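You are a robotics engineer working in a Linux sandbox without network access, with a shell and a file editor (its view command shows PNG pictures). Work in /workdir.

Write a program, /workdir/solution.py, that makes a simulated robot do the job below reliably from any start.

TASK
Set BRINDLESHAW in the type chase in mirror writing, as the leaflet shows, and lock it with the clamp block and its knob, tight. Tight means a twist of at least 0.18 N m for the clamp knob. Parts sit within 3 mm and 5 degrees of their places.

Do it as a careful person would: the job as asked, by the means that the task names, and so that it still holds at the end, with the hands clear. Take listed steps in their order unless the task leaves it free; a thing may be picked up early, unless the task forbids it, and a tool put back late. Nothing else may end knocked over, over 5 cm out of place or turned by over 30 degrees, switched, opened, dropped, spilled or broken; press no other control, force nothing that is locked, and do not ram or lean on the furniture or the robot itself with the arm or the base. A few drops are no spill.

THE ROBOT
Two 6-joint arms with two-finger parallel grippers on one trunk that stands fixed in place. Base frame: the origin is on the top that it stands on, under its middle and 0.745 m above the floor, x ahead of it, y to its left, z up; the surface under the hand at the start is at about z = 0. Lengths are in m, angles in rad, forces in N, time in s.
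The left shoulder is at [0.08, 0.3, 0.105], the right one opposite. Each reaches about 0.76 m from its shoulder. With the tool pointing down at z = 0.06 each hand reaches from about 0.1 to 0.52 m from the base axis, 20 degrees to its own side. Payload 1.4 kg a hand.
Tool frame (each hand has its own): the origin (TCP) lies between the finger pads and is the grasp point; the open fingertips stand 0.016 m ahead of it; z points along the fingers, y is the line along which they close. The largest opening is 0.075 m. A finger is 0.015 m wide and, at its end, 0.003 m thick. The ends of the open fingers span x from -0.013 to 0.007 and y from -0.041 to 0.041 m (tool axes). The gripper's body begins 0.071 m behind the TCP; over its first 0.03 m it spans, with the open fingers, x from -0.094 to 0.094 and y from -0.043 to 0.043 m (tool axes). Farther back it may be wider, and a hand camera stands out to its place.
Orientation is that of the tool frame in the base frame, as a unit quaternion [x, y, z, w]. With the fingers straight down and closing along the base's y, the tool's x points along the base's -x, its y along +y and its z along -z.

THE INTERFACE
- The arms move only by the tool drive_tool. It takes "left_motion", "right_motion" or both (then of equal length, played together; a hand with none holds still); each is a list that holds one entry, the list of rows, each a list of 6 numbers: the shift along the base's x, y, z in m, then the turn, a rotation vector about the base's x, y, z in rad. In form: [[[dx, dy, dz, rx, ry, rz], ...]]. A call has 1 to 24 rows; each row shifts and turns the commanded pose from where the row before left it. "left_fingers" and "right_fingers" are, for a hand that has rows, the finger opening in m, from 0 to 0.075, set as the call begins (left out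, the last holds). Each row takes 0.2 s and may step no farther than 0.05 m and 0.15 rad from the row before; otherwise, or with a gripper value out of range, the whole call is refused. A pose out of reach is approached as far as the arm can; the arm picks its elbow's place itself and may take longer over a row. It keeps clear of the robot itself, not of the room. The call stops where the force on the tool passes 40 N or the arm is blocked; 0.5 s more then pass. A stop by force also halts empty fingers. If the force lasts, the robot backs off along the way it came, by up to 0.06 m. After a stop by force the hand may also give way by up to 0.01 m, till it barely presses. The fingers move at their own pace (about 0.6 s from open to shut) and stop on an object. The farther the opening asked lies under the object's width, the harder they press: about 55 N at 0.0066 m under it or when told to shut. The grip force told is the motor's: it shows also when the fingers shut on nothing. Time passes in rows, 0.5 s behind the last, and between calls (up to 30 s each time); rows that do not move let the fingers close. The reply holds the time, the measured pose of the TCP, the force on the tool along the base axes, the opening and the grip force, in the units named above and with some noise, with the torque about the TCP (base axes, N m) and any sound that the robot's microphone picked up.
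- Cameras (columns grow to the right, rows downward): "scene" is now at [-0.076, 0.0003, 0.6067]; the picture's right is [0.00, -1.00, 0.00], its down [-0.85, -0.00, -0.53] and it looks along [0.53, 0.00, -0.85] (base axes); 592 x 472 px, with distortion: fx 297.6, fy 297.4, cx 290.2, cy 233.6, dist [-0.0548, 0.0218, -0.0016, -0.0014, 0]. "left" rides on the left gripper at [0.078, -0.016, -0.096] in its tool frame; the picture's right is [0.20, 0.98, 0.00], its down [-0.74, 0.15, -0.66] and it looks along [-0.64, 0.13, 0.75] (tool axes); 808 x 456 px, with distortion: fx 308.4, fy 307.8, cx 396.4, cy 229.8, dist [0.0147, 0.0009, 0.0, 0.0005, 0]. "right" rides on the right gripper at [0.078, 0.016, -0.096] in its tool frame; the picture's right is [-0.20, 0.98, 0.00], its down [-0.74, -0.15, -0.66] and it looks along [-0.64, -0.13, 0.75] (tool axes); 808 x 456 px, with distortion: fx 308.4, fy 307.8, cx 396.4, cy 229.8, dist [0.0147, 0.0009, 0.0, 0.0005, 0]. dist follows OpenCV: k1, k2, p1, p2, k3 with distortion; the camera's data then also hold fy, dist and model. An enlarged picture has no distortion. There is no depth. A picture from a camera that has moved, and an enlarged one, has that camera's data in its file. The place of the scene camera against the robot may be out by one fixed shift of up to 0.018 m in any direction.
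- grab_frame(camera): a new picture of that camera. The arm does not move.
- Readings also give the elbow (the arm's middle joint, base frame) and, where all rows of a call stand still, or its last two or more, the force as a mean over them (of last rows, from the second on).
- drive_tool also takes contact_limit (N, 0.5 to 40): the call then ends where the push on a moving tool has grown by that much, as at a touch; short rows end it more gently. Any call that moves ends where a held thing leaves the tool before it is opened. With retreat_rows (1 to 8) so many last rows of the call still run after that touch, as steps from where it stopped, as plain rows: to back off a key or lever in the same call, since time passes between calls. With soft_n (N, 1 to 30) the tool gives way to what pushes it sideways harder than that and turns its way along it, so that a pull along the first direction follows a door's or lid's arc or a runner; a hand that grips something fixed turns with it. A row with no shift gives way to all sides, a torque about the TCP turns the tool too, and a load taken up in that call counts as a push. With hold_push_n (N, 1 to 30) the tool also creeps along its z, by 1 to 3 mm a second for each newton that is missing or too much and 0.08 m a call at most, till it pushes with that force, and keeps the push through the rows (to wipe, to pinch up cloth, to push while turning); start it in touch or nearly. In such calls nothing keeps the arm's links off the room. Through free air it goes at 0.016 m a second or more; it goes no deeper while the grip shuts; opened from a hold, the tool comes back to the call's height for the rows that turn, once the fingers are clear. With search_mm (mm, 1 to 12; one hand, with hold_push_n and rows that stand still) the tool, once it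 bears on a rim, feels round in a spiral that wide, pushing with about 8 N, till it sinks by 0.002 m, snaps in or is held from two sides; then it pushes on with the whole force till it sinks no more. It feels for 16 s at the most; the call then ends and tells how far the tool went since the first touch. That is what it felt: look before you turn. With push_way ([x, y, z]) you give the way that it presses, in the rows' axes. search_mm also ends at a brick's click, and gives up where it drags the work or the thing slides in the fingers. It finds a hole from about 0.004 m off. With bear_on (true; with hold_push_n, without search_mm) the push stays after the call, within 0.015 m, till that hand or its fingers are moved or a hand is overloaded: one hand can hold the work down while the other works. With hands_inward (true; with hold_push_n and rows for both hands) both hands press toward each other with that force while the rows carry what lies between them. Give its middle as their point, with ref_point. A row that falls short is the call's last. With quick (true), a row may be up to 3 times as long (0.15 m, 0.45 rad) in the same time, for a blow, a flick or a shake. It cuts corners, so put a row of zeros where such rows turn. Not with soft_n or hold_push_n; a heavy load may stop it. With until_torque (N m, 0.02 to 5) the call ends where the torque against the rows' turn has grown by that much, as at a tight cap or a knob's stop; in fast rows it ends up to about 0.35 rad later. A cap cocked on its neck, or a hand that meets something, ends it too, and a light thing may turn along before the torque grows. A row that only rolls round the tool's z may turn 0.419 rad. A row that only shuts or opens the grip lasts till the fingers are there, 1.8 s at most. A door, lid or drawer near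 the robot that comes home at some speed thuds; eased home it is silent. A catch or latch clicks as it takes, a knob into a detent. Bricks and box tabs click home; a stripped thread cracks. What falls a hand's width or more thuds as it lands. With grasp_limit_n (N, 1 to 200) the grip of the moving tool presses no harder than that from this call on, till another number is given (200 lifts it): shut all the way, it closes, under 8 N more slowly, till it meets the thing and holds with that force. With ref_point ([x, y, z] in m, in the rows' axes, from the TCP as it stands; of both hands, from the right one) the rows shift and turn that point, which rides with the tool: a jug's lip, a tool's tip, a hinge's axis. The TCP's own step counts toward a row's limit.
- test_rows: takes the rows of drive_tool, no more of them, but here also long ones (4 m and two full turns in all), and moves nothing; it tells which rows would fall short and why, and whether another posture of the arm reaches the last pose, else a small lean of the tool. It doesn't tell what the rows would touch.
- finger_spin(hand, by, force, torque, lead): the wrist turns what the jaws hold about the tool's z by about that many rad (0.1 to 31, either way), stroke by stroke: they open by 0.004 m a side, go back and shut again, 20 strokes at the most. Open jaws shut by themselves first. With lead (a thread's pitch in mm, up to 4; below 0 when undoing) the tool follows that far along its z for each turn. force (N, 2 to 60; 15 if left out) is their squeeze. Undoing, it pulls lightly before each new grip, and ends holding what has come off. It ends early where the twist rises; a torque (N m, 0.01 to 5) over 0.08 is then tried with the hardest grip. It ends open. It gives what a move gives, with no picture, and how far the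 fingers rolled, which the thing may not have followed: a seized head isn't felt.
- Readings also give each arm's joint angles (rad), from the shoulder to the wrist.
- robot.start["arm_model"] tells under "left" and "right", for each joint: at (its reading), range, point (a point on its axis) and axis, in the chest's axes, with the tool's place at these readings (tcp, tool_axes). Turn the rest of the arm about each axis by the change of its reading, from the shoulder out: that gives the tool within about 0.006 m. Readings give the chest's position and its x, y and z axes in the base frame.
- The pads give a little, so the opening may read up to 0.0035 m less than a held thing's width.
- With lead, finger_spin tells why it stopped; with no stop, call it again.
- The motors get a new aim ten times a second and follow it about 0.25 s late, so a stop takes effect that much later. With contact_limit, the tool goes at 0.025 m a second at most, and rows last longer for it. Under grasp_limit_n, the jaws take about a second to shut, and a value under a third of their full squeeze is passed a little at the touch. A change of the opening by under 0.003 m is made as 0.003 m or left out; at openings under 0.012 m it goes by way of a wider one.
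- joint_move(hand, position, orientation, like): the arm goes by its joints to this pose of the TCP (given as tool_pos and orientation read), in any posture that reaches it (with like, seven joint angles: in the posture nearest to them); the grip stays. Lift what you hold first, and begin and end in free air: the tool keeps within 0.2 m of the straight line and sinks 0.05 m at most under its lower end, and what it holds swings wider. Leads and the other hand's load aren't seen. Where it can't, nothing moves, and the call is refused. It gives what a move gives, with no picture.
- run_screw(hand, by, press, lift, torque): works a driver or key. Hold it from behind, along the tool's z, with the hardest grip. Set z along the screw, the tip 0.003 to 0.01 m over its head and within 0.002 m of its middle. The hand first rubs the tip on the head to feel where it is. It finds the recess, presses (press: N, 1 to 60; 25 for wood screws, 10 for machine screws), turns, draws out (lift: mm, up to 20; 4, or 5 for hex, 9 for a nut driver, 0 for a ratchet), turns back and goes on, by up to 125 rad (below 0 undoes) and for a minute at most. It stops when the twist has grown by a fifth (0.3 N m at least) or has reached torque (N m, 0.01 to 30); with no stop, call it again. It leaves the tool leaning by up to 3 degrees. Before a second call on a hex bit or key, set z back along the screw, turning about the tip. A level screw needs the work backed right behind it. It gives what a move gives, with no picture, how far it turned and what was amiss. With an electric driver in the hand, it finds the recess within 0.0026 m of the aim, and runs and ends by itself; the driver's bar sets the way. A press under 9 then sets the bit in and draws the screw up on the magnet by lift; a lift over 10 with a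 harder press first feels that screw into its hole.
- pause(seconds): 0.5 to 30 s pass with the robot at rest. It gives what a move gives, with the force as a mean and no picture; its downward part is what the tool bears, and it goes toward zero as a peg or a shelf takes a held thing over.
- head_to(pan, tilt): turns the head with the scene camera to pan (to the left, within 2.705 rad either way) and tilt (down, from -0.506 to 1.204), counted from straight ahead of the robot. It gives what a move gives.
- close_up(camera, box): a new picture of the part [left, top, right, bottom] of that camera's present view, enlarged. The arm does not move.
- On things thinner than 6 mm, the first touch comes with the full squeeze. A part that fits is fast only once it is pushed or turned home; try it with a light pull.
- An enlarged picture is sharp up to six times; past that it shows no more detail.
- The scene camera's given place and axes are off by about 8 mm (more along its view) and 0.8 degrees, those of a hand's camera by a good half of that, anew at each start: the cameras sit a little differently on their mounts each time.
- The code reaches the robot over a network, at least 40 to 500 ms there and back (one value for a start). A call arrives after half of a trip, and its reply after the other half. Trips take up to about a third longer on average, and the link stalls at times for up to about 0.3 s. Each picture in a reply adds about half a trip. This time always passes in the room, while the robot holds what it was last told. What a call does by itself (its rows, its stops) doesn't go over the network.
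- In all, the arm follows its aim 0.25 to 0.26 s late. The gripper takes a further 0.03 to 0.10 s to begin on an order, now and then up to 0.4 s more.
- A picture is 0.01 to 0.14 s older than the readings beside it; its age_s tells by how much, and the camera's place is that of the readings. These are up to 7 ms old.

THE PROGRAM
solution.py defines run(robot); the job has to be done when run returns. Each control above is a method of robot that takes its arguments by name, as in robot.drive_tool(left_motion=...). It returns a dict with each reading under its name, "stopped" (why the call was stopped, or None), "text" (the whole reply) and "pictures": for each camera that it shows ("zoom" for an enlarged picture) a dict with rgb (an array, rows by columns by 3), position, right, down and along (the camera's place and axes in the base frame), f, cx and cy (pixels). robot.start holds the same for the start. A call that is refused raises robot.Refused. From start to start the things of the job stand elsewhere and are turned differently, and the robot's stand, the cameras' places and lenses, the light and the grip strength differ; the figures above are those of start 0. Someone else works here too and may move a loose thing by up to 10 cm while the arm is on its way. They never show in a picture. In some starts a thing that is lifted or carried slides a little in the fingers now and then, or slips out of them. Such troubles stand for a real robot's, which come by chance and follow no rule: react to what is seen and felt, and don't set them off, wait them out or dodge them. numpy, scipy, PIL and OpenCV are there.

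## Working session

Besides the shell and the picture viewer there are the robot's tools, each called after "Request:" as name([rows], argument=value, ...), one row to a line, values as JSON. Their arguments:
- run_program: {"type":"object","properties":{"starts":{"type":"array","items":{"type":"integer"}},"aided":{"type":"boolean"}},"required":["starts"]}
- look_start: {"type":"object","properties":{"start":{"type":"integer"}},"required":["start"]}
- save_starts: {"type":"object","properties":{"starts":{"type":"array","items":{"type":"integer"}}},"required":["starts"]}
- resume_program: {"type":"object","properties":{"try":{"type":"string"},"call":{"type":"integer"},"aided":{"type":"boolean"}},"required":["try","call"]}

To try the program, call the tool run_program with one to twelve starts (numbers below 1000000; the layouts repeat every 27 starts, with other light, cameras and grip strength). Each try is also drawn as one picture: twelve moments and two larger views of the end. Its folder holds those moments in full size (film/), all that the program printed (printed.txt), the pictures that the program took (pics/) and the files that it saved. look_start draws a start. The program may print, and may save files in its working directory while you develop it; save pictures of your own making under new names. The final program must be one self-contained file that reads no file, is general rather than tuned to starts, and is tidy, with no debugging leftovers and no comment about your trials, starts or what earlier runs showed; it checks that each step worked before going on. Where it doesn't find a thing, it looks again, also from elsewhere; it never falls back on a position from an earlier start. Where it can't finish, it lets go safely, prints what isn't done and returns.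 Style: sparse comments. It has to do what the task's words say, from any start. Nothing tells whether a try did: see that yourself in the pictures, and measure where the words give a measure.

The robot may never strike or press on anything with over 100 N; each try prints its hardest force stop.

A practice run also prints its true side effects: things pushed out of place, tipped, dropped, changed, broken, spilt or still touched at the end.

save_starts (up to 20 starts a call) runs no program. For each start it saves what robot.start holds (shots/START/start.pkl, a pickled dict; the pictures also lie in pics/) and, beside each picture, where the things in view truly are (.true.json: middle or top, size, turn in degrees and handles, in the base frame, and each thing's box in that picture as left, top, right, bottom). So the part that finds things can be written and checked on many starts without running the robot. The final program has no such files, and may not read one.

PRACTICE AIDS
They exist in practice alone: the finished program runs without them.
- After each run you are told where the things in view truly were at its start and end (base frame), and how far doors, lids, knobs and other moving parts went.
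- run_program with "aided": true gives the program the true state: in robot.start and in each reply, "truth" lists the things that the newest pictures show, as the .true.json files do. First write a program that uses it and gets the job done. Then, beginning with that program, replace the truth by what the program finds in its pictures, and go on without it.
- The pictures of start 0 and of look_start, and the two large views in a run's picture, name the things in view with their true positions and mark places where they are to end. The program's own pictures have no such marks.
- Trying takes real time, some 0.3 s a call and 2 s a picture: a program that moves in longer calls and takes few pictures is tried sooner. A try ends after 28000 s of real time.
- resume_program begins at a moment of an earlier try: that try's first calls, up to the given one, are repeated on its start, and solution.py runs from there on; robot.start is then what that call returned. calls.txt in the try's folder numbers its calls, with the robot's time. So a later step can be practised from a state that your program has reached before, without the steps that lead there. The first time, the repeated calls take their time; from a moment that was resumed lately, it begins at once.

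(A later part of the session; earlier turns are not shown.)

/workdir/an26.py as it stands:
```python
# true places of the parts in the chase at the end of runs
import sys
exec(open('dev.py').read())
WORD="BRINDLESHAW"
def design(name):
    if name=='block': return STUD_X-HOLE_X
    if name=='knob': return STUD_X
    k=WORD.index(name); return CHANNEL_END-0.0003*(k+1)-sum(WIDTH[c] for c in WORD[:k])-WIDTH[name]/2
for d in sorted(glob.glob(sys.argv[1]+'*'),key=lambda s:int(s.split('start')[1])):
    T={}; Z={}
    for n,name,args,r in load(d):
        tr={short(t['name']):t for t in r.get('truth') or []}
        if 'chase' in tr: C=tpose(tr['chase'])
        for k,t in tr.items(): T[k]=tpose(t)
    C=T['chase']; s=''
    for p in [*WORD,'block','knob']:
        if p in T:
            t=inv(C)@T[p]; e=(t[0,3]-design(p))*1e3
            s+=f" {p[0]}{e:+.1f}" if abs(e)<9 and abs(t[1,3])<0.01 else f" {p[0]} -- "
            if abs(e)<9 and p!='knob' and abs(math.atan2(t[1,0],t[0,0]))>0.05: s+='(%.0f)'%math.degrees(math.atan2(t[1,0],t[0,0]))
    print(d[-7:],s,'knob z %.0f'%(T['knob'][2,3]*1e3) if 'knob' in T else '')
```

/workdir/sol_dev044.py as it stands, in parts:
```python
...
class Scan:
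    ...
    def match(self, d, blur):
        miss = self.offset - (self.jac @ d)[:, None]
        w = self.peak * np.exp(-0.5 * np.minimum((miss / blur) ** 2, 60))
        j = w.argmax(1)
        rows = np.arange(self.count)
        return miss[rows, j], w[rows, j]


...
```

Request:
run_program(starts=[232,221,245,239,242,220,222,223,225,228,229,231], aided=true)

```text
start 232: the program ran to its end; ended at 1341 s after 789 calls; force stops 0; side effects: none; picture: runs/044_start232/film.png
truly, at the start (base frame, m): type chase middle [0.226, -0.178, 0.02], turned -96.0 degrees; letter b type middle [0.117, -0.544, 0.016], turned -75.0 degrees; letter r type middle [0.251, 0.057, 0.016], turned -112.0 degrees; letter i type middle [0.23, 0.147, 0.016], turned -112.0 degrees; letter n type middle [0.103, -0.496, 0.016], turned -75.0 degrees; letter d type middle [0.156, -0.481, 0.016], turned -75.0 degrees; letter l type middle [0.169, -0.53, 0.016], turned -75.0 degrees; letter e type middle [0.308, 0.196, 0.016], turned -112.0 degrees; letter s type middle [0.143, -0.433, 0.016], turned -75.0 degrees; letter h type middle [0.27, 0.103, 0.016], turned -112.0 degrees; letter a type middle [0.248, 0.193, 0.016], turned -112.0 degrees; letter w type middle [0.211, 0.101, 0.016], turned -112.0 degrees; clamp block middle [0.408, -0.015, 0.011], turned 142.0 degrees; clamp knob middle [0.449, -0.453, 0.009], turned -21.0 degrees; leaflet middle [0.56, -0.2, 0.133], turned -89.0 degrees; letter t type middle [0.289, 0.15, 0.016], turned -112.0 degrees
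truly, at the end (base frame, m): type chase middle [0.225, -0.178, 0.02], turned -96.0 degrees; letter b type middle [0.214, -0.283, 0.024], turned -96.0 degrees; letter r type middle [0.216, -0.269, 0.024], turned -96.0 degrees; letter i type middle [0.217, -0.257, 0.024], turned -96.0 degrees; letter n type middle [0.218, -0.244, 0.024], turned -96.0 degrees; letter d type middle [0.22, -0.229, 0.024], turned -96.0 degrees; letter l type middle [0.222, -0.215, 0.024], turned -96.0 degrees; letter e type middle [0.223, -0.202, 0.024], turned -96.0 degrees; letter s type middle [0.224, -0.188, 0.024], turned -96.0 degrees; letter h type middle [0.226, -0.174, 0.024], turned -96.0 degrees; letter a type middle [0.227, -0.157, 0.024], turned -95.0 degrees; letter w type middle [0.229, -0.138, 0.024], turned -95.0 degrees; clamp block middle [0.234, -0.096, 0.022], turned -96.0 degrees; clamp knob middle [0.236, -0.081, 0.042], turned 113.0 degrees; right type tray middle [0.136, -0.513, 0.006], turned -75.0 degrees; letter c type middle [0.182, -0.578, 0.016], turned -75.0 degrees
BRINDLESHAW is set and the knob is tight.
real seconds 1218 cpu 61 calls 789 troubles at [512]

start 221: the program ran to its end; ended at 959 s after 639 calls; force stops 0; side effects: none; picture: runs/044_start221/film.png
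truly, at the start (base frame, m): type chase middle [0.169, 0.123, 0.02], turned -134.0 degrees; letter b type middle [0.25, -0.183, 0.016], turned -67.0 degrees; letter r type middle [0.376, 0.343, 0.016], turned -92.0 degrees; letter i type middle [0.325, 0.42, 0.016], turned -92.0 degrees; letter n type middle [0.231, -0.137, 0.016], turned -67.0 degrees; letter d type middle [0.281, -0.116, 0.016], turned -67.0 degrees; letter l type middle [0.3, -0.162, 0.016], turned -67.0 degrees; letter e type middle [0.381, 0.493, 0.016], turned -92.0 degrees; letter s type middle [0.261, -0.07, 0.016], turned -67.0 degrees; letter h type middle [0.378, 0.393, 0.016], turned -92.0 degrees; letter a type middle [0.327, 0.47, 0.016], turned -92.0 degrees; letter w type middle [0.323, 0.37, 0.016], turned -92.0 degrees; clamp block middle [0.343, 0.056, 0.011], turned -63.0 degrees; clamp knob middle [0.173, 0.292, 0.009], turned -5.0 degrees; letter c type middle [0.32, -0.208, 0.016], turned -67.0 degrees; left type tray middle [0.352, 0.419, 0.006], turned -92.0 degrees
truly, at the end (base frame, m): type chase middle [0.169, 0.123, 0.02], turned -134.0 degrees; letter b type middle [0.096, 0.047, 0.024], turned -134.0 degrees; letter r type middle [0.105, 0.058, 0.024], turned -134.0 degrees; letter i type middle [0.114, 0.066, 0.024], turned -134.0 degrees; letter n type middle [0.123, 0.075, 0.024], turned -134.0 degrees; letter d type middle [0.134, 0.087, 0.024], turned -134.0 degrees; letter l type middle [0.144, 0.096, 0.024], turned -134.0 degrees; letter e type middle [0.152, 0.106, 0.024], turned -134.0 degrees; letter s type middle [0.162, 0.116, 0.024], turned -134.0 degrees; letter h type middle [0.172, 0.127, 0.024], turned -135.0 degrees; letter a type middle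 [0.184, 0.138, 0.024], turned -134.0 degrees; letter w type middle [0.197, 0.152, 0.024], turned -134.0 degrees; clamp block middle [0.227, 0.182, 0.022], turned -134.0 degrees; clamp knob middle [0.237, 0.193, 0.042], turned 6.0 degrees; left type tray middle [0.352, 0.419, 0.006], turned -92.0 degrees; letter t type middle [0.38, 0.443, 0.016], turned -92.0 degrees
BRINDLESHAW is set and the knob is tight.
real seconds 950 cpu 52 calls 639 troubles at [260]

start 245: the program ran to its end; ended at 1257 s after 798 calls; force stops 0; side effects: none; picture: runs/044_start245/film.png
truly, at the start (base frame, m): type chase middle [0.326, -0.223, 0.02], turned 61.0 degrees; letter b type middle [0.146, -0.568, 0.016], turned -51.0 degrees; letter r type middle [0.356, -0.018, 0.016], turned -86.0 degrees; letter i type middle [0.297, 0.054, 0.016], turned -86.0 degrees; letter n type middle [0.115, -0.529, 0.016], turned -51.0 degrees; letter d type middle [0.157, -0.495, 0.016], turned -51.0 degrees; letter l type middle [0.188, -0.534, 0.016], turned -51.0 degrees; letter e type middle [0.346, 0.132, 0.016], turned -86.0 degrees; letter s type middle [0.126, -0.456, 0.016], turned -51.0 degrees; letter h type middle [0.352, 0.032, 0.016], turned -86.0 degrees; letter a type middle [0.294, 0.104, 0.016], turned -86.0 degrees; letter w type middle [0.3, 0.004, 0.016], turned -86.0 degrees; clamp block middle [0.139, -0.247, 0.011], turned 60.0 degrees; clamp knob middle [0.326, -0.439, 0.009], turned 116.0 degrees; leaflet middle [0.569, -0.267, 0.133], turned -98.0 degrees; letter t type middle [0.349, 0.082, 0.016], turned -86.0 degrees
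truly, at the end (base frame, m): type chase middle [0.326, -0.223, 0.02], turned 61.0 degrees; letter b type middle [0.377, -0.13, 0.024], turned 61.0 degrees; letter r type middle [0.37, -0.143, 0.024], turned 61.0 degrees; letter i type middle [0.364, -0.153, 0.024], turned 61.0 degrees; letter n type middle [0.359, -0.165, 0.024], turned 61.0 degrees; letter d type middle [0.351, -0.178, 0.024], turned 61.0 degrees; letter l type middle [0.344, -0.19, 0.024], turned 61.0 degrees; letter e type middle [0.338, -0.202, 0.024], turned 61.0 degrees; letter s type middle [0.331, -0.214, 0.024], turned 61.0 degrees; letter h type middle [0.324, -0.227, 0.024], turned 61.0 degrees; letter a type middle [0.316, -0.242, 0.024], turned 61.0 degrees; letter w type middle [0.306, -0.259, 0.024], turned 61.0 degrees; clamp block middle [0.287, -0.295, 0.022], turned 61.0 degrees; clamp knob middle [0.28, -0.308, 0.042], turned -171.0 degrees; right type tray middle [0.152, -0.532, 0.006], turned -51.0 degrees; letter c type middle [0.22, -0.574, 0.016], turned -51.0 degrees
BRINDLESHAW is set and the knob is tight.
real seconds 1122 cpu 63 calls 798 troubles at []

start 239: the program ran to its end; ended at 1439 s after 868 calls; force stops 0; side effects: none; picture: runs/044_start239/film.png
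truly, at the start (base frame, m): type chase middle [0.156, 0.017, 0.02], turned -98.0 degrees; letter r type middle [0.359, 0.261, 0.016], turned -67.0 degrees; letter i type middle [0.28, 0.309, 0.016], turned -67.0 degrees; letter n type middle [0.168, -0.307, 0.016], turned -90.0 degrees; letter d type middle [0.222, -0.307, 0.016], turned -90.0 degrees; letter l type middle [0.222, -0.357, 0.016], turned -90.0 degrees; letter e type middle [0.301, 0.399, 0.016], turned -67.0 degrees; letter s type middle [0.222, -0.257, 0.016], turned -90.0 degrees; letter h type middle [0.34, 0.307, 0.016], turned -67.0 degrees; letter a type middle [0.261, 0.355, 0.016], turned -67.0 degrees; letter w type middle [0.3, 0.263, 0.016], turned -67.0 degrees; clamp block middle [0.4, 0.041, 0.011], turned -68.0 degrees; clamp knob middle [0.29, -0.024, 0.009], turned -10.0 degrees; letter t type middle [0.32, 0.353, 0.016], turned -67.0 degrees; left type tray middle [0.305, 0.319, 0.006], turned -67.0 degrees; right type tray middle [0.195, -0.332, 0.006], turned -90.0 degrees
truly, at the end (base frame, m): type chase middle [0.156, 0.017, 0.02], turned -98.0 degrees; letter b type middle [0.142, -0.087, 0.024], turned -98.0 degrees; letter r type middle [0.143, -0.073, 0.024], turned -98.0 degrees; letter i type middle [0.145, -0.061, 0.024], turned -98.0 degrees; letter n type middle [0.147, -0.049, 0.024], turned -98.0 degrees; letter d type middle [0.149, -0.033, 0.024], turned -98.0 degrees; letter l type middle [0.151, -0.019, 0.024], turned -98.0 degrees; letter e type middle [0.153, -0.006, 0.024], turned -98.0 degrees; letter s type middle [0.155, 0.008, 0.024], turned -98.0 degrees; letter h type middle [0.157, 0.023, 0.024], turned -98.0 degrees; letter a type middle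 [0.159, 0.039, 0.024], turned -98.0 degrees; letter w type middle [0.162, 0.058, 0.024], turned -98.0 degrees; clamp block middle [0.167, 0.098, 0.022], turned -98.0 degrees; clamp knob middle [0.17, 0.113, 0.042], turned 74.0 degrees; letter c type middle [0.223, -0.407, 0.016], turned -90.0 degrees; right type tray middle [0.195, -0.332, 0.006], turned -90.0 degrees
BRINDLESHAW is set and the knob is tight.
real seconds 1285 cpu 72 calls 868 troubles at [344, 350, 358]

start 242: the program ran to its end; ended at 1362 s after 853 calls; force stops 0; side effects: none; picture: runs/044_start242/film.png
truly, at the start (base frame, m): type chase middle [0.117, -0.126, 0.02], turned -12.0 degrees; letter b type middle [0.238, -0.556, 0.016], turned -62.0 degrees; letter r type middle [0.191, 0.051, 0.016], turned -97.0 degrees; letter i type middle [0.147, 0.132, 0.016], turned -97.0 degrees; letter n type middle [0.214, -0.512, 0.016], turned -62.0 degrees; letter l type middle [0.286, -0.53, 0.016], turned -62.0 degrees; letter e type middle [0.21, 0.2, 0.016], turned -97.0 degrees; letter h type middle [0.198, 0.1, 0.016], turned -97.0 degrees; letter a type middle [0.153, 0.182, 0.016], turned -97.0 degrees; letter w type middle [0.141, 0.082, 0.016], turned -97.0 degrees; clamp block middle [0.268, -0.261, 0.011], turned 52.0 degrees; clamp knob middle [0.386, -0.145, 0.009], turned -9.0 degrees; leaflet middle [0.591, -0.216, 0.133], turned -91.0 degrees; letter t type middle [0.204, 0.15, 0.016], turned -97.0 degrees; right type tray middle [0.25, -0.521, 0.006], turned -62.0 degrees; left type tray middle [0.174, 0.129, 0.006], turned -97.0 degrees
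truly, at the end (base frame, m): type chase middle [0.117, -0.126, 0.02], turned -12.0 degrees; letter b type middle [0.22, -0.149, 0.024], turned -13.0 degrees; letter r type middle [0.206, -0.146, 0.024], turned -13.0 degrees; letter i type middle [0.194, -0.143, 0.024], turned -13.0 degrees; letter n type middle [0.182, -0.14, 0.024], turned -13.0 degrees; letter d type middle [0.166, -0.137, 0.024], turned -12.0 degrees; letter l type middle [0.153, -0.134, 0.024], turned -12.0 degrees; letter e type middle [0.14, -0.131, 0.024], turned -12.0 degrees; letter s type middle [0.127, -0.128, 0.024], turned -12.0 degrees; letter h type middle [0.112, -0.125, 0.024], turned -12.0 degrees; letter a type middle [0.096, -0.121, 0.024], turned -13.0 degrees; letter w type middle [0.077, -0.117, 0.024], turned -12.0 degrees; clamp block middle [0.037, -0.108, 0.022], turned -13.0 degrees; clamp knob middle [0.022, -0.105, 0.042], turned 42.0 degrees; right type tray middle [0.25, -0.521, 0.006], turned -62.0 degrees; letter c type middle [0.309, -0.574, 0.016], turned -62.0 degrees
BRINDLESHAW is set and the knob is tight.
real seconds 1285 cpu 70 calls 853 troubles at [511, 513, 515, 517]

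start 220: the program ran to its end; ended at 1029 s after 630 calls; force stops 0; side effects: none; picture: runs/044_start220/film.png
truly, at the start (base frame, m): type chase middle [0.165, 0.035, 0.02], turned -102.0 degrees; letter b type middle [0.336, -0.285, 0.016], turned -103.0 degrees; letter r type middle [0.268, 0.276, 0.016], turned -80.0 degrees; letter i type middle [0.201, 0.341, 0.016], turned -80.0 degrees; letter n type middle [0.347, -0.236, 0.016], turned -103.0 degrees; letter d type middle [0.4, -0.248, 0.016], turned -103.0 degrees; letter l type middle [0.389, -0.297, 0.016], turned -103.0 degrees; letter s type middle [0.411, -0.199, 0.016], turned -103.0 degrees; letter h type middle [0.259, 0.325, 0.016], turned -80.0 degrees; letter w type middle [0.21, 0.291, 0.016], turned -80.0 degrees; clamp block middle [0.392, 0.167, 0.011], turned -85.0 degrees; clamp knob middle [0.141, -0.154, 0.009], turned 81.0 degrees; letter c type middle [0.378, -0.345, 0.016], turned -103.0 degrees; right type tray middle [0.368, -0.266, 0.006], turned -103.0 degrees; letter t type middle [0.25, 0.375, 0.016], turned -80.0 degrees; left type tray middle [0.228, 0.345, 0.006], turned -80.0 degrees
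truly, at the end (base frame, m): type chase middle [0.165, 0.035, 0.02], turned -102.0 degrees; letter b type middle [0.143, -0.068, 0.024], turned -102.0 degrees; letter r type middle [0.146, -0.055, 0.024], turned -102.0 degrees; letter i type middle [0.148, -0.043, 0.024], turned -102.0 degrees; letter n type middle [0.151, -0.03, 0.024], turned -102.0 degrees; letter d type middle [0.154, -0.015, 0.024], turned -102.0 degrees; letter l type middle [0.157, -0.001, 0.024], turned -102.0 degrees; letter e type middle [0.16, 0.012, 0.024], turned -102.0 degrees; letter s type middle [0.163, 0.026, 0.024], turned -102.0 degrees; letter h type middle [0.166, 0.04, 0.024], turned -102.0 degrees; letter a type middle [0.169, 0.056, 0.024], turned -102.0 degrees; letter w type middle [0.173, 0.075, 0.024], turned -102.0 degrees; clamp block middle [0.182, 0.115, 0.022], turned -102.0 degrees; clamp knob middle [0.185, 0.13, 0.042], turned -9.0 degrees; letter t type middle [0.25, 0.375, 0.016], turned -80.0 degrees; left type tray middle [0.228, 0.345, 0.006], turned -80.0 degrees
BRINDLESHAW is set and the knob is tight.
real seconds 987 cpu 50 calls 630 troubles at []

start 222: the program ran to its end; ended at 1277 s after 880 calls; force stops 0; side effects: none; picture: runs/044_start222/film.png
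truly, at the start (base frame, m): type chase middle [0.209, -0.102, 0.02], turned -144.0 degrees; letter b type middle [0.301, -0.458, 0.016], turned -85.0 degrees; letter r type middle [0.292, 0.098, 0.016], turned -101.0 degrees; letter i type middle [0.254, 0.182, 0.016], turned -101.0 degrees; letter n type middle [0.297, -0.408, 0.016], turned -85.0 degrees; letter d type middle [0.351, -0.403, 0.016], turned -85.0 degrees; letter l type middle [0.355, -0.453, 0.016], turned -85.0 degrees; letter e type middle [0.322, 0.245, 0.016], turned -101.0 degrees; letter s type middle [0.346, -0.354, 0.016], turned -85.0 degrees; letter h type middle [0.302, 0.147, 0.016], turned -101.0 degrees; letter a type middle [0.264, 0.231, 0.016], turned -101.0 degrees; letter w type middle [0.244, 0.133, 0.016], turned -101.0 degrees; clamp block middle [0.165, 0.065, 0.011], turned 100.0 degrees; clamp knob middle [0.113, -0.427, 0.009], turned -96.0 degrees; letter t type middle [0.312, 0.196, 0.016], turned -101.0 degrees; right type tray middle [0.326, -0.431, 0.006], turned -85.0 degrees
truly, at the end (base frame, m): type chase middle [0.208, -0.102, 0.02], turned -144.0 degrees; letter b type middle [0.123, -0.165, 0.024], turned -144.0 degrees; letter r type middle [0.134, -0.156, 0.024], turned -144.0 degrees; letter i type middle [0.144, -0.149, 0.024], turned -144.0 degrees; letter n type middle [0.154, -0.141, 0.024], turned -144.0 degrees; letter d type middle [0.167, -0.133, 0.024], turned -143.0 degrees; letter l type middle [0.178, -0.124, 0.024], turned -143.0 degrees; letter e type middle [0.189, -0.117, 0.024], turned -143.0 degrees; letter s type middle [0.2, -0.108, 0.024], turned -143.0 degrees; letter h type middle [0.212, -0.1, 0.024], turned -144.0 degrees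; letter a type middle [0.225, -0.09, 0.024], turned -144.0 degrees; letter w type middle [0.241, -0.079, 0.024], turned -145.0 degrees; clamp block middle [0.274, -0.054, 0.022], turned -144.0 degrees; clamp knob middle [0.287, -0.045, 0.042], turned 70.0 degrees; right type tray middle [0.326, -0.431, 0.006], turned -85.0 degrees; letter c type middle [0.359, -0.503, 0.016], turned -85.0 degrees
BRINDLESHAW is set and the knob is tight.
real seconds 1206 cpu 85 calls 880 troubles at [454]

start 223: the program ran to its end; ended at 1498 s after 783 calls; force stops 0; side effects: none; picture: runs/044_start223/film.png
truly, at the start (base frame, m): type chase middle [0.243, 0.211, 0.02], turned -82.0 degrees; letter b type middle [0.131, -0.079, 0.016], turned -87.0 degrees; letter i type middle [0.2, 0.485, 0.016], turned -74.0 degrees; letter n type middle [0.129, -0.029, 0.016], turned -87.0 degrees; letter d type middle [0.182, -0.026, 0.016], turned -87.0 degrees; letter l type middle [0.185, -0.076, 0.016], turned -87.0 degrees; letter e type middle [0.231, 0.571, 0.016], turned -74.0 degrees; letter s type middle [0.18, 0.024, 0.016], turned -87.0 degrees; letter a type middle [0.186, 0.533, 0.016], turned -74.0 degrees; clamp block middle [0.427, 0.262, 0.011], turned -117.0 degrees; clamp knob middle [0.379, 0.164, 0.009], turned 48.0 degrees; leaflet middle [0.588, 0.197, 0.133], turned -89.0 degrees; left type tray middle [0.226, 0.492, 0.006], turned -74.0 degrees; letter c type middle [0.187, -0.126, 0.016], turned -87.0 degrees; letter t type middle [0.245, 0.523, 0.016], turned -74.0 degrees; right type tray middle [0.157, -0.052, 0.006], turned -87.0 degrees
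truly, at the end (base frame, m): type chase middle [0.242, 0.211, 0.02], turned -82.0 degrees; letter b type middle [0.257, 0.106, 0.024], turned -82.0 degrees; letter r type middle [0.255, 0.12, 0.024], turned -82.0 degrees; letter i type middle [0.254, 0.132, 0.024], turned -82.0 degrees; letter n type middle [0.252, 0.145, 0.024], turned -82.0 degrees; letter d type middle [0.25, 0.16, 0.024], turned -82.0 degrees; letter l type middle [0.247, 0.174, 0.024], turned -81.0 degrees; letter e type middle [0.245, 0.187, 0.024], turned -81.0 degrees; letter s type middle [0.244, 0.201, 0.024], turned -81.0 degrees; letter h type middle [0.241, 0.215, 0.024], turned -81.0 degrees; letter a type middle [0.239, 0.231, 0.024], turned -81.0 degrees; letter w type middle [0.236, 0.251, 0.024], turned -81.0 degrees; clamp block middle [0.23, 0.292, 0.022], turned -81.0 degrees; clamp knob middle [0.228, 0.307, 0.042], turned -38.0 degrees; left type tray middle [0.226, 0.492, 0.006], turned -74.0 degrees; letter c type middle [0.187, -0.126, 0.016], turned -87.0 degrees
BRINDLESHAW is set and the knob is tight.
real seconds 1305 cpu 63 calls 783 troubles at [503]

start 225: the program ran to its end; ended at 1231 s after 856 calls; force stops 0; side effects: none; picture: runs/044_start225/film.png
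truly, at the start (base frame, m): type chase middle [0.42, -0.113, 0.02], turned -91.0 degrees; letter b type middle [0.22, -0.542, 0.016], turned -63.0 degrees; letter r type middle [0.18, -0.076, 0.016], turned -113.0 degrees; letter i type middle [0.16, 0.014, 0.016], turned -113.0 degrees; letter n type middle [0.197, -0.498, 0.016], turned -63.0 degrees; letter l type middle [0.268, -0.518, 0.016], turned -63.0 degrees; letter e type middle [0.24, 0.061, 0.016], turned -113.0 degrees; letter h type middle [0.2, -0.031, 0.016], turned -113.0 degrees; letter a type middle [0.18, 0.06, 0.016], turned -113.0 degrees; letter w type middle [0.141, -0.032, 0.016], turned -113.0 degrees; clamp block middle [0.323, -0.163, 0.011], turned -168.0 degrees; clamp knob middle [0.41, -0.343, 0.009], turned -68.0 degrees; leaflet middle [0.573, -0.171, 0.133], turned -89.0 degrees; right type tray middle [0.233, -0.508, 0.006], turned -63.0 degrees; letter c type middle [0.29, -0.563, 0.016], turned -63.0 degrees; letter t type middle [0.22, 0.015, 0.016], turned -113.0 degrees
truly, at the end (base frame, m): type chase middle [0.42, -0.114, 0.02], turned -91.0 degrees; letter b type middle [0.418, -0.219, 0.024], turned -91.0 degrees; letter r type middle [0.418, -0.205, 0.024], turned -91.0 degrees; letter i type middle [0.418, -0.193, 0.024], turned -91.0 degrees; letter n type middle [0.419, -0.181, 0.024], turned -91.0 degrees; letter d type middle [0.419, -0.165, 0.024], turned -91.0 degrees; letter l type middle [0.419, -0.151, 0.024], turned -91.0 degrees; letter e type middle [0.419, -0.138, 0.024], turned -91.0 degrees; letter s type middle [0.419, -0.124, 0.024], turned -91.0 degrees; letter h type middle [0.42, -0.11, 0.024], turned -91.0 degrees; letter a type middle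 [0.42, -0.093, 0.024], turned -91.0 degrees; letter w type middle [0.421, -0.074, 0.024], turned -91.0 degrees; clamp block middle [0.421, -0.033, 0.022], turned -91.0 degrees; clamp knob middle [0.422, -0.017, 0.042], turned -21.0 degrees; right type tray middle [0.233, -0.508, 0.006], turned -63.0 degrees; letter c type middle [0.29, -0.563, 0.016], turned -63.0 degrees
BRINDLESHAW is set and the knob is tight.
real seconds 1211 cpu 76 calls 856 troubles at [221, 249]

start 228: the program ran to its end; ended at 1509 s after 872 calls; force stops 0; side effects: none; picture: runs/044_start228/film.png
truly, at the start (base frame, m): type chase middle [0.183, 0.163, 0.02], turned -99.0 degrees; letter b type middle [0.132, -0.146, 0.016], turned -90.0 degrees; letter r type middle [0.179, 0.449, 0.016], turned -121.0 degrees; letter i type middle [0.171, 0.541, 0.016], turned -121.0 degrees; letter n type middle [0.132, -0.096, 0.016], turned -90.0 degrees; letter d type middle [0.186, -0.096, 0.016], turned -90.0 degrees; letter l type middle [0.186, -0.146, 0.016], turned -90.0 degrees; letter e type middle [0.256, 0.578, 0.016], turned -121.0 degrees; letter s type middle [0.186, -0.046, 0.016], turned -90.0 degrees; letter h type middle [0.205, 0.492, 0.016], turned -121.0 degrees; letter a type middle [0.196, 0.584, 0.016], turned -121.0 degrees; letter w type middle [0.146, 0.498, 0.016], turned -121.0 degrees; clamp block middle [0.388, 0.33, 0.011], turned -108.0 degrees; clamp knob middle [0.305, 0.061, 0.009], turned 63.0 degrees; leaflet middle [0.548, 0.276, 0.133], turned -96.0 degrees; letter c type middle [0.185, -0.196, 0.016], turned -90.0 degrees
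truly, at the end (base frame, m): type chase middle [0.183, 0.163, 0.02], turned -99.0 degrees; letter b type middle [0.166, 0.059, 0.024], turned -99.0 degrees; letter r type middle [0.168, 0.073, 0.024], turned -99.0 degrees; letter i type middle [0.17, 0.085, 0.024], turned -99.0 degrees; letter n type middle [0.172, 0.097, 0.024], turned -99.0 degrees; letter d type middle [0.174, 0.113, 0.024], turned -99.0 degrees; letter l type middle [0.176, 0.127, 0.024], turned -99.0 degrees; letter e type middle [0.178, 0.139, 0.024], turned -99.0 degrees; letter s type middle [0.181, 0.153, 0.024], turned -99.0 degrees; letter h type middle [0.183, 0.167, 0.024], turned -99.0 degrees; letter a type middle [0.186, 0.183, 0.024], turned -99.0 degrees; letter w type middle [0.189, 0.203, 0.024], turned -99.0 degrees; clamp block middle [0.195, 0.245, 0.022], turned -99.0 degrees; clamp knob middle [0.198, 0.259, 0.042], turned 152.0 degrees; letter t type middle [0.23, 0.535, 0.016], turned -121.0 degrees; left type tray middle [0.194, 0.527, 0.006], turned -121.0 degrees
BRINDLESHAW is set and the knob is tight.
real seconds 1333 cpu 55 calls 872 troubles at []

start 229: the program ran to its end; ended at 1787 s after 1111 calls; force stops 0; side effects: none; picture: runs/044_start229/film.png
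truly, at the start (base frame, m): type chase middle [0.173, 0.123, 0.02], turned -2.0 degrees; letter b type middle [0.162, -0.086, 0.016], turned -111.0 degrees; letter r type middle [0.343, 0.352, 0.016], turned -71.0 degrees; letter i type middle [0.267, 0.405, 0.016], turned -71.0 degrees; letter n type middle [0.179, -0.04, 0.016], turned -111.0 degrees; letter d type middle [0.23, -0.059, 0.016], turned -111.0 degrees; letter l type middle [0.212, -0.105, 0.016], turned -111.0 degrees; letter s type middle [0.248, -0.012, 0.016], turned -111.0 degrees; letter h type middle [0.327, 0.399, 0.016], turned -71.0 degrees; letter w type middle [0.284, 0.358, 0.016], turned -71.0 degrees; clamp block middle [0.296, 0.23, 0.011], turned 143.0 degrees; clamp knob middle [0.376, 0.059, 0.009], turned 51.0 degrees; leaflet middle [0.532, 0.305, 0.133], turned -92.0 degrees; left type tray middle [0.293, 0.414, 0.006], turned -71.0 degrees; letter t type middle [0.31, 0.447, 0.016], turned -71.0 degrees; letter c type middle [0.195, -0.152, 0.016], turned -111.0 degrees
truly, at the end (base frame, m): type chase middle [0.108, 0.139, 0.02], turned -4.0 degrees; letter b type middle [0.214, 0.133, 0.024], turned -4.0 degrees; letter r type middle [0.2, 0.134, 0.024], turned -4.0 degrees; letter i type middle [0.188, 0.134, 0.024], turned -4.0 degrees; letter n type middle [0.175, 0.135, 0.024], turned -4.0 degrees; letter d type middle [0.16, 0.136, 0.024], turned -3.0 degrees; letter l type middle [0.146, 0.137, 0.024], turned -3.0 degrees; letter e type middle [0.133, 0.138, 0.024], turned -3.0 degrees; letter s type middle [0.119, 0.138, 0.024], turned -3.0 degrees; letter h type middle [0.103, 0.14, 0.024], turned -2.0 degrees; letter a type middle [0.087, 0.141, 0.024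], turned -4.0 degrees; letter w type middle [0.067, 0.142, 0.024], turned -4.0 degrees; clamp block middle [0.026, 0.144, 0.022], turned -4.0 degrees; clamp knob middle [0.012, 0.145, 0.042], turned -111.0 degrees; letter t type middle [0.31, 0.447, 0.016], turned -71.0 degrees; left type tray middle [0.293, 0.414, 0.006], turned -71.0 degrees
BRINDLESHAW is set and the knob is tight.
real seconds 1668 cpu 193 calls 1111 troubles at [76, 607, 609, 633, 635, 653, 655, 676, 678]

start 231: the program ran to its end; ended at 1582 s after 812 calls; force stops 0; side effects: none; picture: runs/044_start231/film.png
truly, at the start (base frame, m): type chase middle [0.151, 0.075, 0.02], turned -100.0 degrees; letter b type middle [0.312, -0.317, 0.016], turned -56.0 degrees; letter r type middle [0.271, 0.319, 0.016], turned -95.0 degrees; letter n type middle [0.284, -0.276, 0.016], turned -56.0 degrees; letter d type middle [0.329, -0.246, 0.016], turned -56.0 degrees; letter l type middle [0.357, -0.287, 0.016], turned -56.0 degrees; letter e type middle [0.284, 0.469, 0.016], turned -95.0 degrees; letter s type middle [0.301, -0.204, 0.016], turned -56.0 degrees; letter h type middle [0.275, 0.369, 0.016], turned -95.0 degrees; letter w type middle [0.219, 0.349, 0.016], turned -95.0 degrees; clamp block middle [0.402, 0.206, 0.011], turned 151.0 degrees; clamp knob middle [0.353, 0.143, 0.009], turned -129.0 degrees; letter c type middle [0.385, -0.329, 0.016], turned -56.0 degrees; right type tray middle [0.321, -0.281, 0.006], turned -56.0 degrees; letter t type middle [0.28, 0.419, 0.016], turned -95.0 degrees; left type tray middle [0.251, 0.396, 0.006], turned -95.0 degrees
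truly, at the end (base frame, m): type chase middle [0.151, 0.075, 0.02], turned -100.0 degrees; letter b type middle [0.133, -0.03, 0.024], turned -100.0 degrees; letter r type middle [0.135, -0.016, 0.024], turned -100.0 degrees; letter i type middle [0.137, -0.004, 0.024], turned -100.0 degrees; letter n type middle [0.139, 0.009, 0.024], turned -100.0 degrees; letter d type middle [0.142, 0.024, 0.024], turned -100.0 degrees; letter l type middle [0.144, 0.038, 0.024], turned -100.0 degrees; letter e type middle [0.147, 0.051, 0.024], turned -100.0 degrees; letter s type middle [0.149, 0.064, 0.024], turned -100.0 degrees; letter h type middle [0.152, 0.079, 0.024], turned -100.0 degrees; letter a type middle [0.155, 0.095, 0.024], turned -100.0 degrees; letter w type middle [0.158, 0.115, 0.024], turned -100.0 degrees; clamp block middle [0.165, 0.155, 0.022], turned -100.0 degrees; clamp knob middle [0.167, 0.17, 0.042], turned -96.0 degrees; letter t type middle [0.28, 0.419, 0.016], turned -95.0 degrees; left type tray middle [0.251, 0.396, 0.006], turned -95.0 degrees
BRINDLESHAW is set and the knob is tight.
real seconds 1383 cpu 59 calls 812 troubles at [284]
```

```bash
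cd /workdir; for d in runs/044_start*; do echo $d; grep -E "TROUBLE|LIMIT|WRONG|OVERRULED" $d/notes.txt | cut -c1-170; done; python3 an26.py runs/044_; for d in runs/044_start*; do echo $d; grep -E "^[0-9]+ final" $d/notes.txt | python3 -c "
import sys,re
s=''
for l in sys.stdin:
    m=re.match(r'(\d+) final (\S+) \[.*?\] (\S+) (\S+) .*\((\S+), \[[^]]*\]\)\]',l)
    if m[2]=='0.0': s+='\n   %s [%s]'%(m[1],m[5])
    s+=' %d'%(float(m[3])*100)
    last=m[5]
print(s,'[%s]'%last)"; done
```

```text
runs/044_start220
runs/044_start221
260 TROUBLE Trouble('L is not where it was')
runs/044_start222
454 TROUBLE Trouble('E lies elsewhere')
runs/044_start223
503 TROUBLE Stopped('stopped in row 5 (left hand): the held thing left the tool; the commanded pose is now the measured one')
runs/044_start225
221 TROUBLE Stopped('stopped in row 7 (right hand): the held thing left the tool; the commanded pose is now the measured one')
249 TROUBLE Trouble('D0 lies elsewhere')
runs/044_start228
runs/044_start229
76 TROUBLE Trouble('chase is not where it was')
607 TROUBLE Trouble('no free way for the right arm')
609 TROUBLE Trouble('no free way for the right arm')
633 TROUBLE Trouble('no free way for the right arm')
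635 TROUBLE Trouble('no free way for the right arm')
653 TROUBLE Trouble('no free way for the right arm')
655 TROUBLE Trouble('no free way for the right arm')
676 TROUBLE Trouble('no free way for the right arm')
678 TROUBLE Trouble('no free way for the right arm')
1083 LIMIT [ 1784.8   744.1  1043.8  1316.3  1592.2 -1507.4] 0.017404898262646316
runs/044_start231
284 TROUBLE Trouble('L lies elsewhere')
runs/044_start232
512 TROUBLE Stopped('stopped in row 6 (left hand): the held thing left the tool; the commanded pose is now the measured one')
runs/044_start239
344 LIMIT [  237.8  -596.4  2384.2  1344.8  1584.2 -1173.0] 0.009913348501767073
344 TROUBLE Stopped('out of reach')
350 LIMIT [  568.5  -512.9  2502.1  1257.8  1720.7 -1022.8] 0.007098028507392393
350 TROUBLE Stopped('out of reach')
358 LIMIT [   27.4  -687.2  2477.5  1321.9  1374.2 -1573.2] 0.000999672218006233
358 TROUBLE Stopped('out of reach')
runs/044_start242
50    truth L [-635.0  254.6    0.0  142.1] WRONG
511 TROUBLE Trouble('no free way for the right arm')
513 TROUBLE Trouble('no free way for the right arm')
515 TROUBLE Trouble('no free way for the right arm')
517 TROUBLE Trouble('no free way for the right arm')
runs/044_start245
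tart220  B-0.9 R+0.1 I+0.2 N-0.1 D+0.4 L+0.4 E+0.3 S-0.0 H+0.6 A+0.9 W+1.0 b+0.7 k+0.4 knob z 33
tart221  B-0.9 R-0.7 I-0.4 N-0.1 D-0.6 L+0.3 E+0.8 S+0.7 H+0.7 A+1.0 W+1.5 b-0.3 k-0.1 knob z 33
tart222  B-0.5 R-0.3 I-0.2 N-0.0 D+0.6 L+0.7 E+1.0 S+0.8 H+1.3 A+1.4 W+1.6 b+0.8 k+0.1 knob z 33
tart223  B-0.2 R+0.0 I+0.3 N+0.1 D+0.8 L+0.9 E+1.0 S+1.0 H+1.6 A+2.0 W+1.3 b+0.6 k+0.5 knob z 33
tart225  B-1.3 R-0.9 I-0.6 N+0.4 D+0.2 L+0.5 E+0.8 S+0.8 H+1.7 A+1.2 W+1.8 b+1.4 k+0.5 knob z 33
tart228  B-0.9 R-0.7 I-0.5 N+0.3 D+0.0 L+0.2 E+1.3 S+1.0 H+1.7 A+2.0 W+1.3 b-0.4 k+0.3 knob z 33
tart229  B-0.1 R+0.2 I+0.5 N+0.5 D+1.3 L+1.6 E+1.8 S+1.8 H+0.6 A+1.1 W+0.7 b+0.3 k+1.3 knob z 33
tart231  B+0.3 R+0.5 I+0.6 N+0.5 D+1.0 L+1.2 E+1.1 S+2.0 H+1.6 A+1.8 W+1.2 b+1.2 k+1.2 knob z 33
tart232  B-0.7 R-0.5 I-0.2 N-0.2 D+0.5 L+0.6 E+0.9 S+0.8 H+1.6 A+1.1 W+1.6 b-0.0 k-0.1 knob z 33
tart239  B-1.3 R-1.0 I-0.8 N-0.0 D-0.3 L-0.1 E-0.0 S-0.2 H-0.4 A+0.0 W+0.3 b+0.7 k+0.5 knob z 33
tart242  B-0.7 R-0.7 I-0.8 N-0.1 D-0.6 L+0.4 E+0.3 S+1.0 H+0.6 A+0.6 W+0.8 b+0.5 k+0.2 knob z 33
tart245  B-0.2 R-0.6 I+0.0 N+0.1 D+0.7 L+1.1 E+1.0 S+1.1 H+1.2 A+0.8 W+0.6 b+0.6 k+0.9 knob z 33
runs/044_start220

   599 [6.0] 17 27 25 31 30 35 32 28 28 22 11 11 -11 8 20 25 32 40 44 42 [-9.0]
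runs/044_start221

   622 [15.0] 25 32 34 39 44 52 [6.0]
runs/044_start222

   848 [105.0] 9 8 7 12 12 16 15 14 17 17 16 20 26 25 37 33 34 40 46 41 [70.0]
runs/044_start223

   728 [48.0] 0 5 0 3 4 5 5 3 6 7 1 3 4 4 5 4 7 10 8 11 8 9 4 2 4 12 11 8 12
   765 [-28.0] 19 30 36 34 35 43 44 [-38.0]
runs/044_start225

   823 [12.0] 3 -6 -1 5 7 9 10 11 12 15 18 21 21 25 25 25 28 42 34 36 38 42 46 [-21.0]
runs/044_start228

   796 [-66.0] 8 5 13 5 4 5 10 11 10 10 6 2 1 7 8 7 4 7 6 5
   824 [-147.0] 6 3 4 5 3 6 6 9 5 10 9 5 10 10 16 10 14 10 13 14
   852 [167.0] 16 24 24 28 34 36 35 38 43 39 [152.0]
runs/044_start229

   1022 [39.0] 1 3 7 2 4 8 11 2 8 6 9 1 9 4 1
   1045 [-20.0] 5 5 6 7 7 4 9 8 4 10 5 7 8 10 11
   1068 [-79.0] 18 13 12 15 17 19 22 27 30 25 36 25 26 46 33
   1093 [-106.0] 20 31 41 45 47 [-111.0]
runs/044_start231

   751 [40.0] 6 3 3 2 1 1 4 -1 4 9 2 6 4 5 7 6 2 1 5 5 2 3 10 3 7 3 -1 1 -1
   788 [-72.0] 13 14 16 17 16 19 18 23 22 27 28 35 45 42 [-96.0]
runs/044_start232

   758 [124.0] 22 27 37 40 35 43 40 35 30 27 25 21 16 8 8 24 39 43 44 [113.0]
runs/044_start239

   828 [124.0] 5 0 7 5 1 10 14 1 3 7 8 10 10 9 12 8 21 18 18 25 24 25 34 27 31 30 39 36 46 [74.0]
runs/044_start242

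   725 [-61.0] 7 7 6 4 5 7 5 7 5 2 5 5 5 6 6 6 4 4 9 7 5 6 4 -1 0
   758 [-152.0] 3 6 3 6 5 5 4 7 7 6 6 5 8 8 7 4 2 1 0 5 -3 6 4 5 2
   791 [119.0] 8 7 5 6 9 1 5 8 3 7 7 0 4 5 6 7 7 5 5 4 6 6 5 13 8
   824 [54.0] 25 31 35 35 40 36 31 26 16 13 6 0 8 20 36 39 43 49 [42.0]
runs/044_start245

   770 [-156.0] 18 21 14 19 17 8 -3 6 21 27 25 35 31 35 35 38 41 44 [-171.0]
```

```bash
cd /workdir && grep -nE " L( |$)|WRONG| T( |$)" runs/044_start242/notes.txt | head -40 | cut -c1-160; echo; awk '$1>=490 && $1<=535' runs/044_start242/notes.txt | grep -vE "settle" | cut -c1-170; echo;  awk '$1>=590 && $1<=705' runs/044_start229/notes.txt | grep -vE "settle|truth|follow|verify" | cut -c1-170
```

```text
21:9 verify scene T 0.89 0.91 111 [-0.9  0.3 -1.0 -0.1 -0.0  1.6]
22:9 verify scene L 0.55 0.43 104 [ 1.6  1.3  3.7  0.2  0.1 -1.2]
26:9 verify scene T 0.2 0.27 110 [-0.4 -0.1  0.2 -0.1 -0.0 -0.6]
28:9 verify scene L 0.19 0.24 103 [-0.2 -1.3  0.7  0.0 -0.1 -2.4]
29:9 verify scene L 0.33 0.34 104 [ 0.0  1.7 -0.1 -0.1  0.0  1.2]
30:9 verify scene T 0.25 0.24 110 [-0.4 -2.6 -0.1  0.1 -0.0  3.1]
32:9 verify scene L 0.22 0.28 104 [-0.4 -2.5  0.7  0.0 -0.1 -3.6]
34:9 verify scene T 0.22 0.28 110 [ 0.0 -1.0  0.7  0.1 -0.0  0.3]
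35:9 verify scene L 0.23 0.23 104 [-0.1  0.0  0.7  0.0  0.0  0.1]
36:9 verify scene T 0.21 0.21 110 [ 1.1  0.4 -0.0 -0.1 -0.0 -0.7]
45:9 NEW T
46:9    truth T [-15.3 -10.6  -0.0   1.1] 
53:13 verify scene T 0.91 0.94 111 [-0.6  0.8 -0.4 -0.1  0.0  1.4]
54:13 verify scene L 0.57 0.44 104 [ 2.3 -0.2  0.1  0.1  0.0  1.1]
55:13 verify scene L 0.3 0.36 96 [ 0.2  0.8  0.0 -0.0  0.0 -0.8]
56:13 verify scene T 0.28 0.34 102 [-0.7 -0.8  0.2  0.1 -0.0  1.2]
57:13 verify scene L 0.23 0.23 104 [ 0.2  0.1  0.5  0.0  0.0 -1.1]
58:13 verify scene T 0.23 0.25 110 [ 0.6  0.7  0.1  0.0  0.0 -1.9]
60:13 verify scene L 0.22 0.28 103 [-0.6 -0.0  0.2 -0.1 -0.0 -4.8]
62:13 verify scene L 0.24 0.32 103 [-0.6 -0.4  0.0 -0.0 -0.1 -2.9]
64:13 verify scene L 0.17 0.23 103 [-0.6 -1.3  0.4  0.0 -0.0 -4.8]
66:13 verify scene L 0.23 0.3 103 [-0.3 -0.2  0.5  0.0 -0.1 -6.3]
69:17 verify scene T 0.86 0.88 110 [-0.3  0.3  0.0 -0.1  0.1  1.9]
70:17 verify scene L 0.56 0.45 104 [ 1.6  0.6  1.3  0.1 -0.1 -5.0]
71:17 verify scene L 0.3 0.35 103 [ 0.3  3.5 -0.4  0.1  0.0  2.7]
72:17 verify scene T 0.28 0.29 110 [-0.6 -4.1 -0.3  0.0 -0.1  3.2]
74:17 verify scene L 0.2 0.25 103 [-0.8  0.1 -0.7 -0.0 -0.0 -4.0]
76:17 verify scene L 0.22 0.28 103 [ 0.3 -0.9  0.9  0.1 -0.2 -1.8]
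78:17 verify scene L 0.22 0.27 103 [-0.1  0.4  0.4  0.0 -0.1 -3.9]
79:17 verify scene L 0.25 0.27 104 [-1.9  0.9  2.9  0.0  0.3 -0.9]
80:17 verify scene T 0.19 0.19 109 [ 0.0  0.5  1.1 -0.0  0.0 -3.0]
97:32 verify left T 0.87 0.85 111 [-0.5 -1.8  4.5 -0.3  0.5  1.4]
102:32 verify left L 0.27 0.28 104 [ 1.6 -2.7 -2.2  0.1 -0.4 -2.4]
103:32 verify left T 0.29 0.36 109 [ 0.6 -1.1  2.1 -0.1 -0.4  0.1]
105:32 verify left T 0.26 0.33 110 [ 0.9  0.5  1.9  0.0 -0.4 -1.6]
107:32 verify left L 0.21 0.26 104 [ 0.1  0.9  1.2 -0.1 -0.1 -3.9]
108:32 verify left T 0.21 0.24 110 [-0.1 -0.4  1.6 -0.0  0.1 -4.8]
109:32 verify left L 0.22 0.22 104 [-0.2  1.2  2.5  0.0  0.1 -0.4]
111:32 verify left L 0.18 0.2 97 [-0.4 -0.8  0.6  0.0 -0.1 -4.8]
113:32 verify left L 0.19 0.22 104 [-0.2 -0.2  0.8 -0.1 -0.1 -3.5]

490 held knob 1 0.94 63 [ 0.1 -0.1  0.0 -0.1 -0.1 -0.1]
490 follow chase 0.7 0.92 289 [-1.8  1.1  0.8  0.2  0.3 -0.1]
490    truth chase [-3.9 -4.4  0.6 -3.3] 
490 IN CHASE [ 1.4 -1.0  9.2] [ 0.0 -0.2  0.8]
495 held knob 1 0.93 63 [-0.0  0.0  0.0  0.0  0.0  0.0]
495 follow chase 0.7 0.91 289 [-0.9  0.6  0.6  0.2  0.2 -0.1]
495    truth chase [-4.0 -4.5  0.6 -3.3] 
495 IN CHASE [ 0.7 -1.1 11.0] [ 0.9 -0.2  1.0]
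500 held knob 1 0.93 63 [ 0.0 -0.0  0.0  0.0 -0.0 -0.0]
500 follow chase 0.7 0.91 286 [-0.8  0.8  0.6  0.2  0.1 -0.0]
500    truth chase [-4.0 -4.5  0.6 -3.3] 
500 IN CHASE [ 0.1 -1.0  9.9] [0.6 0.4 1.5]
503 held knob 1 0.94 63 [ 0.0 -0.0  0.0 -0.1 -0.1  0.0]
503 follow chase 0.7 0.91 287 [-0.4  0.1  0.3  0.0  0.1 -0.1]
503    truth chase [-4.0 -4.5  0.6 -3.3] 
503 IN CHASE [ 0.0  0.1 10.7] [ 0.6 -0.2  0.6]
504 knob down [-0.2 -0.1 -0.5] [(-12.0, [0.117, -0.126, 0.02]), (76.0, [0.023, -0.105, 0.048])]
508 held knob 1 0.97 63 [ 0.1  0.2 -0.1  0.6 -0.5 -0.4]
508 follow chase 0.86 0.95 172 [-0.8  1.3  1.0  0.1  0.4 -0.1]
508    truth chase [-4.0 -4.4  0.7 -3.3] 
508 IN CHASE [0.4 0.1 5.9] [-1.1 -1.8 -1.3]
511 SET knob [ -0.1   0.1   4.3  -0.3  -0.5 118.0]
511 TROUBLE Trouble('no free way for the right arm')
513 SET knob [ -0.1   0.1   4.3  -0.3  -0.5 118.0]
513 TROUBLE Trouble('no free way for the right arm')
515 SET knob [ -0.1   0.1   4.3  -0.3  -0.5 118.0]
515 TROUBLE Trouble('no free way for the right arm')
517 SET knob [ -0.1   0.1   4.3  -0.3  -0.5 118.0]
517 TROUBLE Trouble('no free way for the right arm')
519 SET knob [ -0.1   0.1   4.3  -0.3  -0.5 118.0]
519 route right 6 95 0.012
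523 route left 0 37 0.017
526 follow knob 0.92 0.93 82 [-3.6  0.5  2.6  0.6  0.0  0.8]
526    truth knob [-3.3  2.1  1.1 57.5] 
529 follow knob 0.95 0.97 82 [-0.4  0.4  0.2  0.4 -0.1 -0.3]
529    truth knob [-3.3  1.8  1.2 57.2] 
532 follow knob 0.95 0.96 82 [ 0.1  0.1  0.2  0.3 -0.1  0.0]
532    truth knob [-3.2  1.7  1.2 57.2] 
533 at grasp [-0.1  0.3 -0.8 -0.1  0.1 -0.2] [-0.3  2.1 -4.9  3.5  1.0 -2.5]
534 knob grip 0.0278 14.9
535 stroke 0 False 0.5 [-1.0  0.9  0.4] 0.05 [(-12.0, [0.117, -0.126, 0.02]), (-4.0, [0.023, -0.105, 0.048])]

594 SET block [0.0 0.4 0.6 0.5 0.6 0.1]
594 route right 3 44 0.025
598 MOVED 47 knob
604 at grasp [ 0.2 -1.1  0.3  0.0  0.2  0.0] [ 0.2 -3.6 -2.8  1.5  3.8  0.4]
605 gripped 0.0277 49.6
607 held knob 1 0.92 66 [-0.1 -0.5  0.2 -0.1 -0.1 -0.1]
607 TROUBLE Trouble('no free way for the right arm')
609 TROUBLE Trouble('no free way for the right arm')
610 route right 0 11 0.025
613 held knob 1 0.79 66 [-0.0  0.0  0.0  0.2 -0.1  0.1]
619 route right 0 8 0.025
630 at grasp [-1.8 -0.4 -3.2  0.2 -0.1  0.2] [-0.7 -5.2  3.2 -4.0 -0.6  0.5]
631 gripped 0.0266 39.5
633 held knob 1 0.79 63 [ 0.1 -0.4  1.0  0.2 -0.2  0.8]
633 TROUBLE Trouble('no free way for the right arm')
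635 TROUBLE Trouble('no free way for the right arm')
636 route right 0 3 0.025
639 held knob 1 0.77 63 [-0.1 -0.1  0.1 -0.2 -0.0 -0.1]
645 route right 0 15 0.025
650 at grasp [ 0.1  0.2 -0.3 -0.2 -0.1  0.0] [-0.0 -4.1  4.0 -4.8  1.7  0.4]
651 gripped 0.0268 39.4
653 held knob 1 0.85 64 [-0.4 -0.3  0.8 -0.2 -0.3 -0.9]
653 TROUBLE Trouble('no free way for the right arm')
655 TROUBLE Trouble('no free way for the right arm')
656 route right 0 8 0.025
659 held knob 1 0.78 64 [-0.0  0.1  0.0  0.1 -0.1 -0.1]
665 route right 0 8 0.025
673 at grasp [-0.8 -0.1  0.1 -0.1  0.2  0.0] [ 0.5 -2.7  2.5 -2.3  3.3  0.8]
674 gripped 0.0268 39.5
676 held knob 1 0.84 63 [-0.4 -0.2  0.5  0.0  0.1  0.9]
676 TROUBLE Trouble('no free way for the right arm')
678 TROUBLE Trouble('no free way for the right arm')
679 route right 0 15 0.025
682 held knob 1 0.77 62 [-0.0  0.1  0.0  0.1  0.0  0.1]
688 route right 0 8 0.025
697 at grasp [-0.4 -0.1 -1.5  0.0  0.0  0.1] [ 0.1 -5.4  6.1 -6.0  1.6  0.5]
698 gripped 0.0276 49.6
700 held knob 1 0.81 65 [-0.4  0.0  0.4 -0.2 -0.1 -0.0]
700 route right 1 42 0.006
705 held knob 1 0.89 65 [0.0 0.1 0.1 0.1 0.0 0.0]
```

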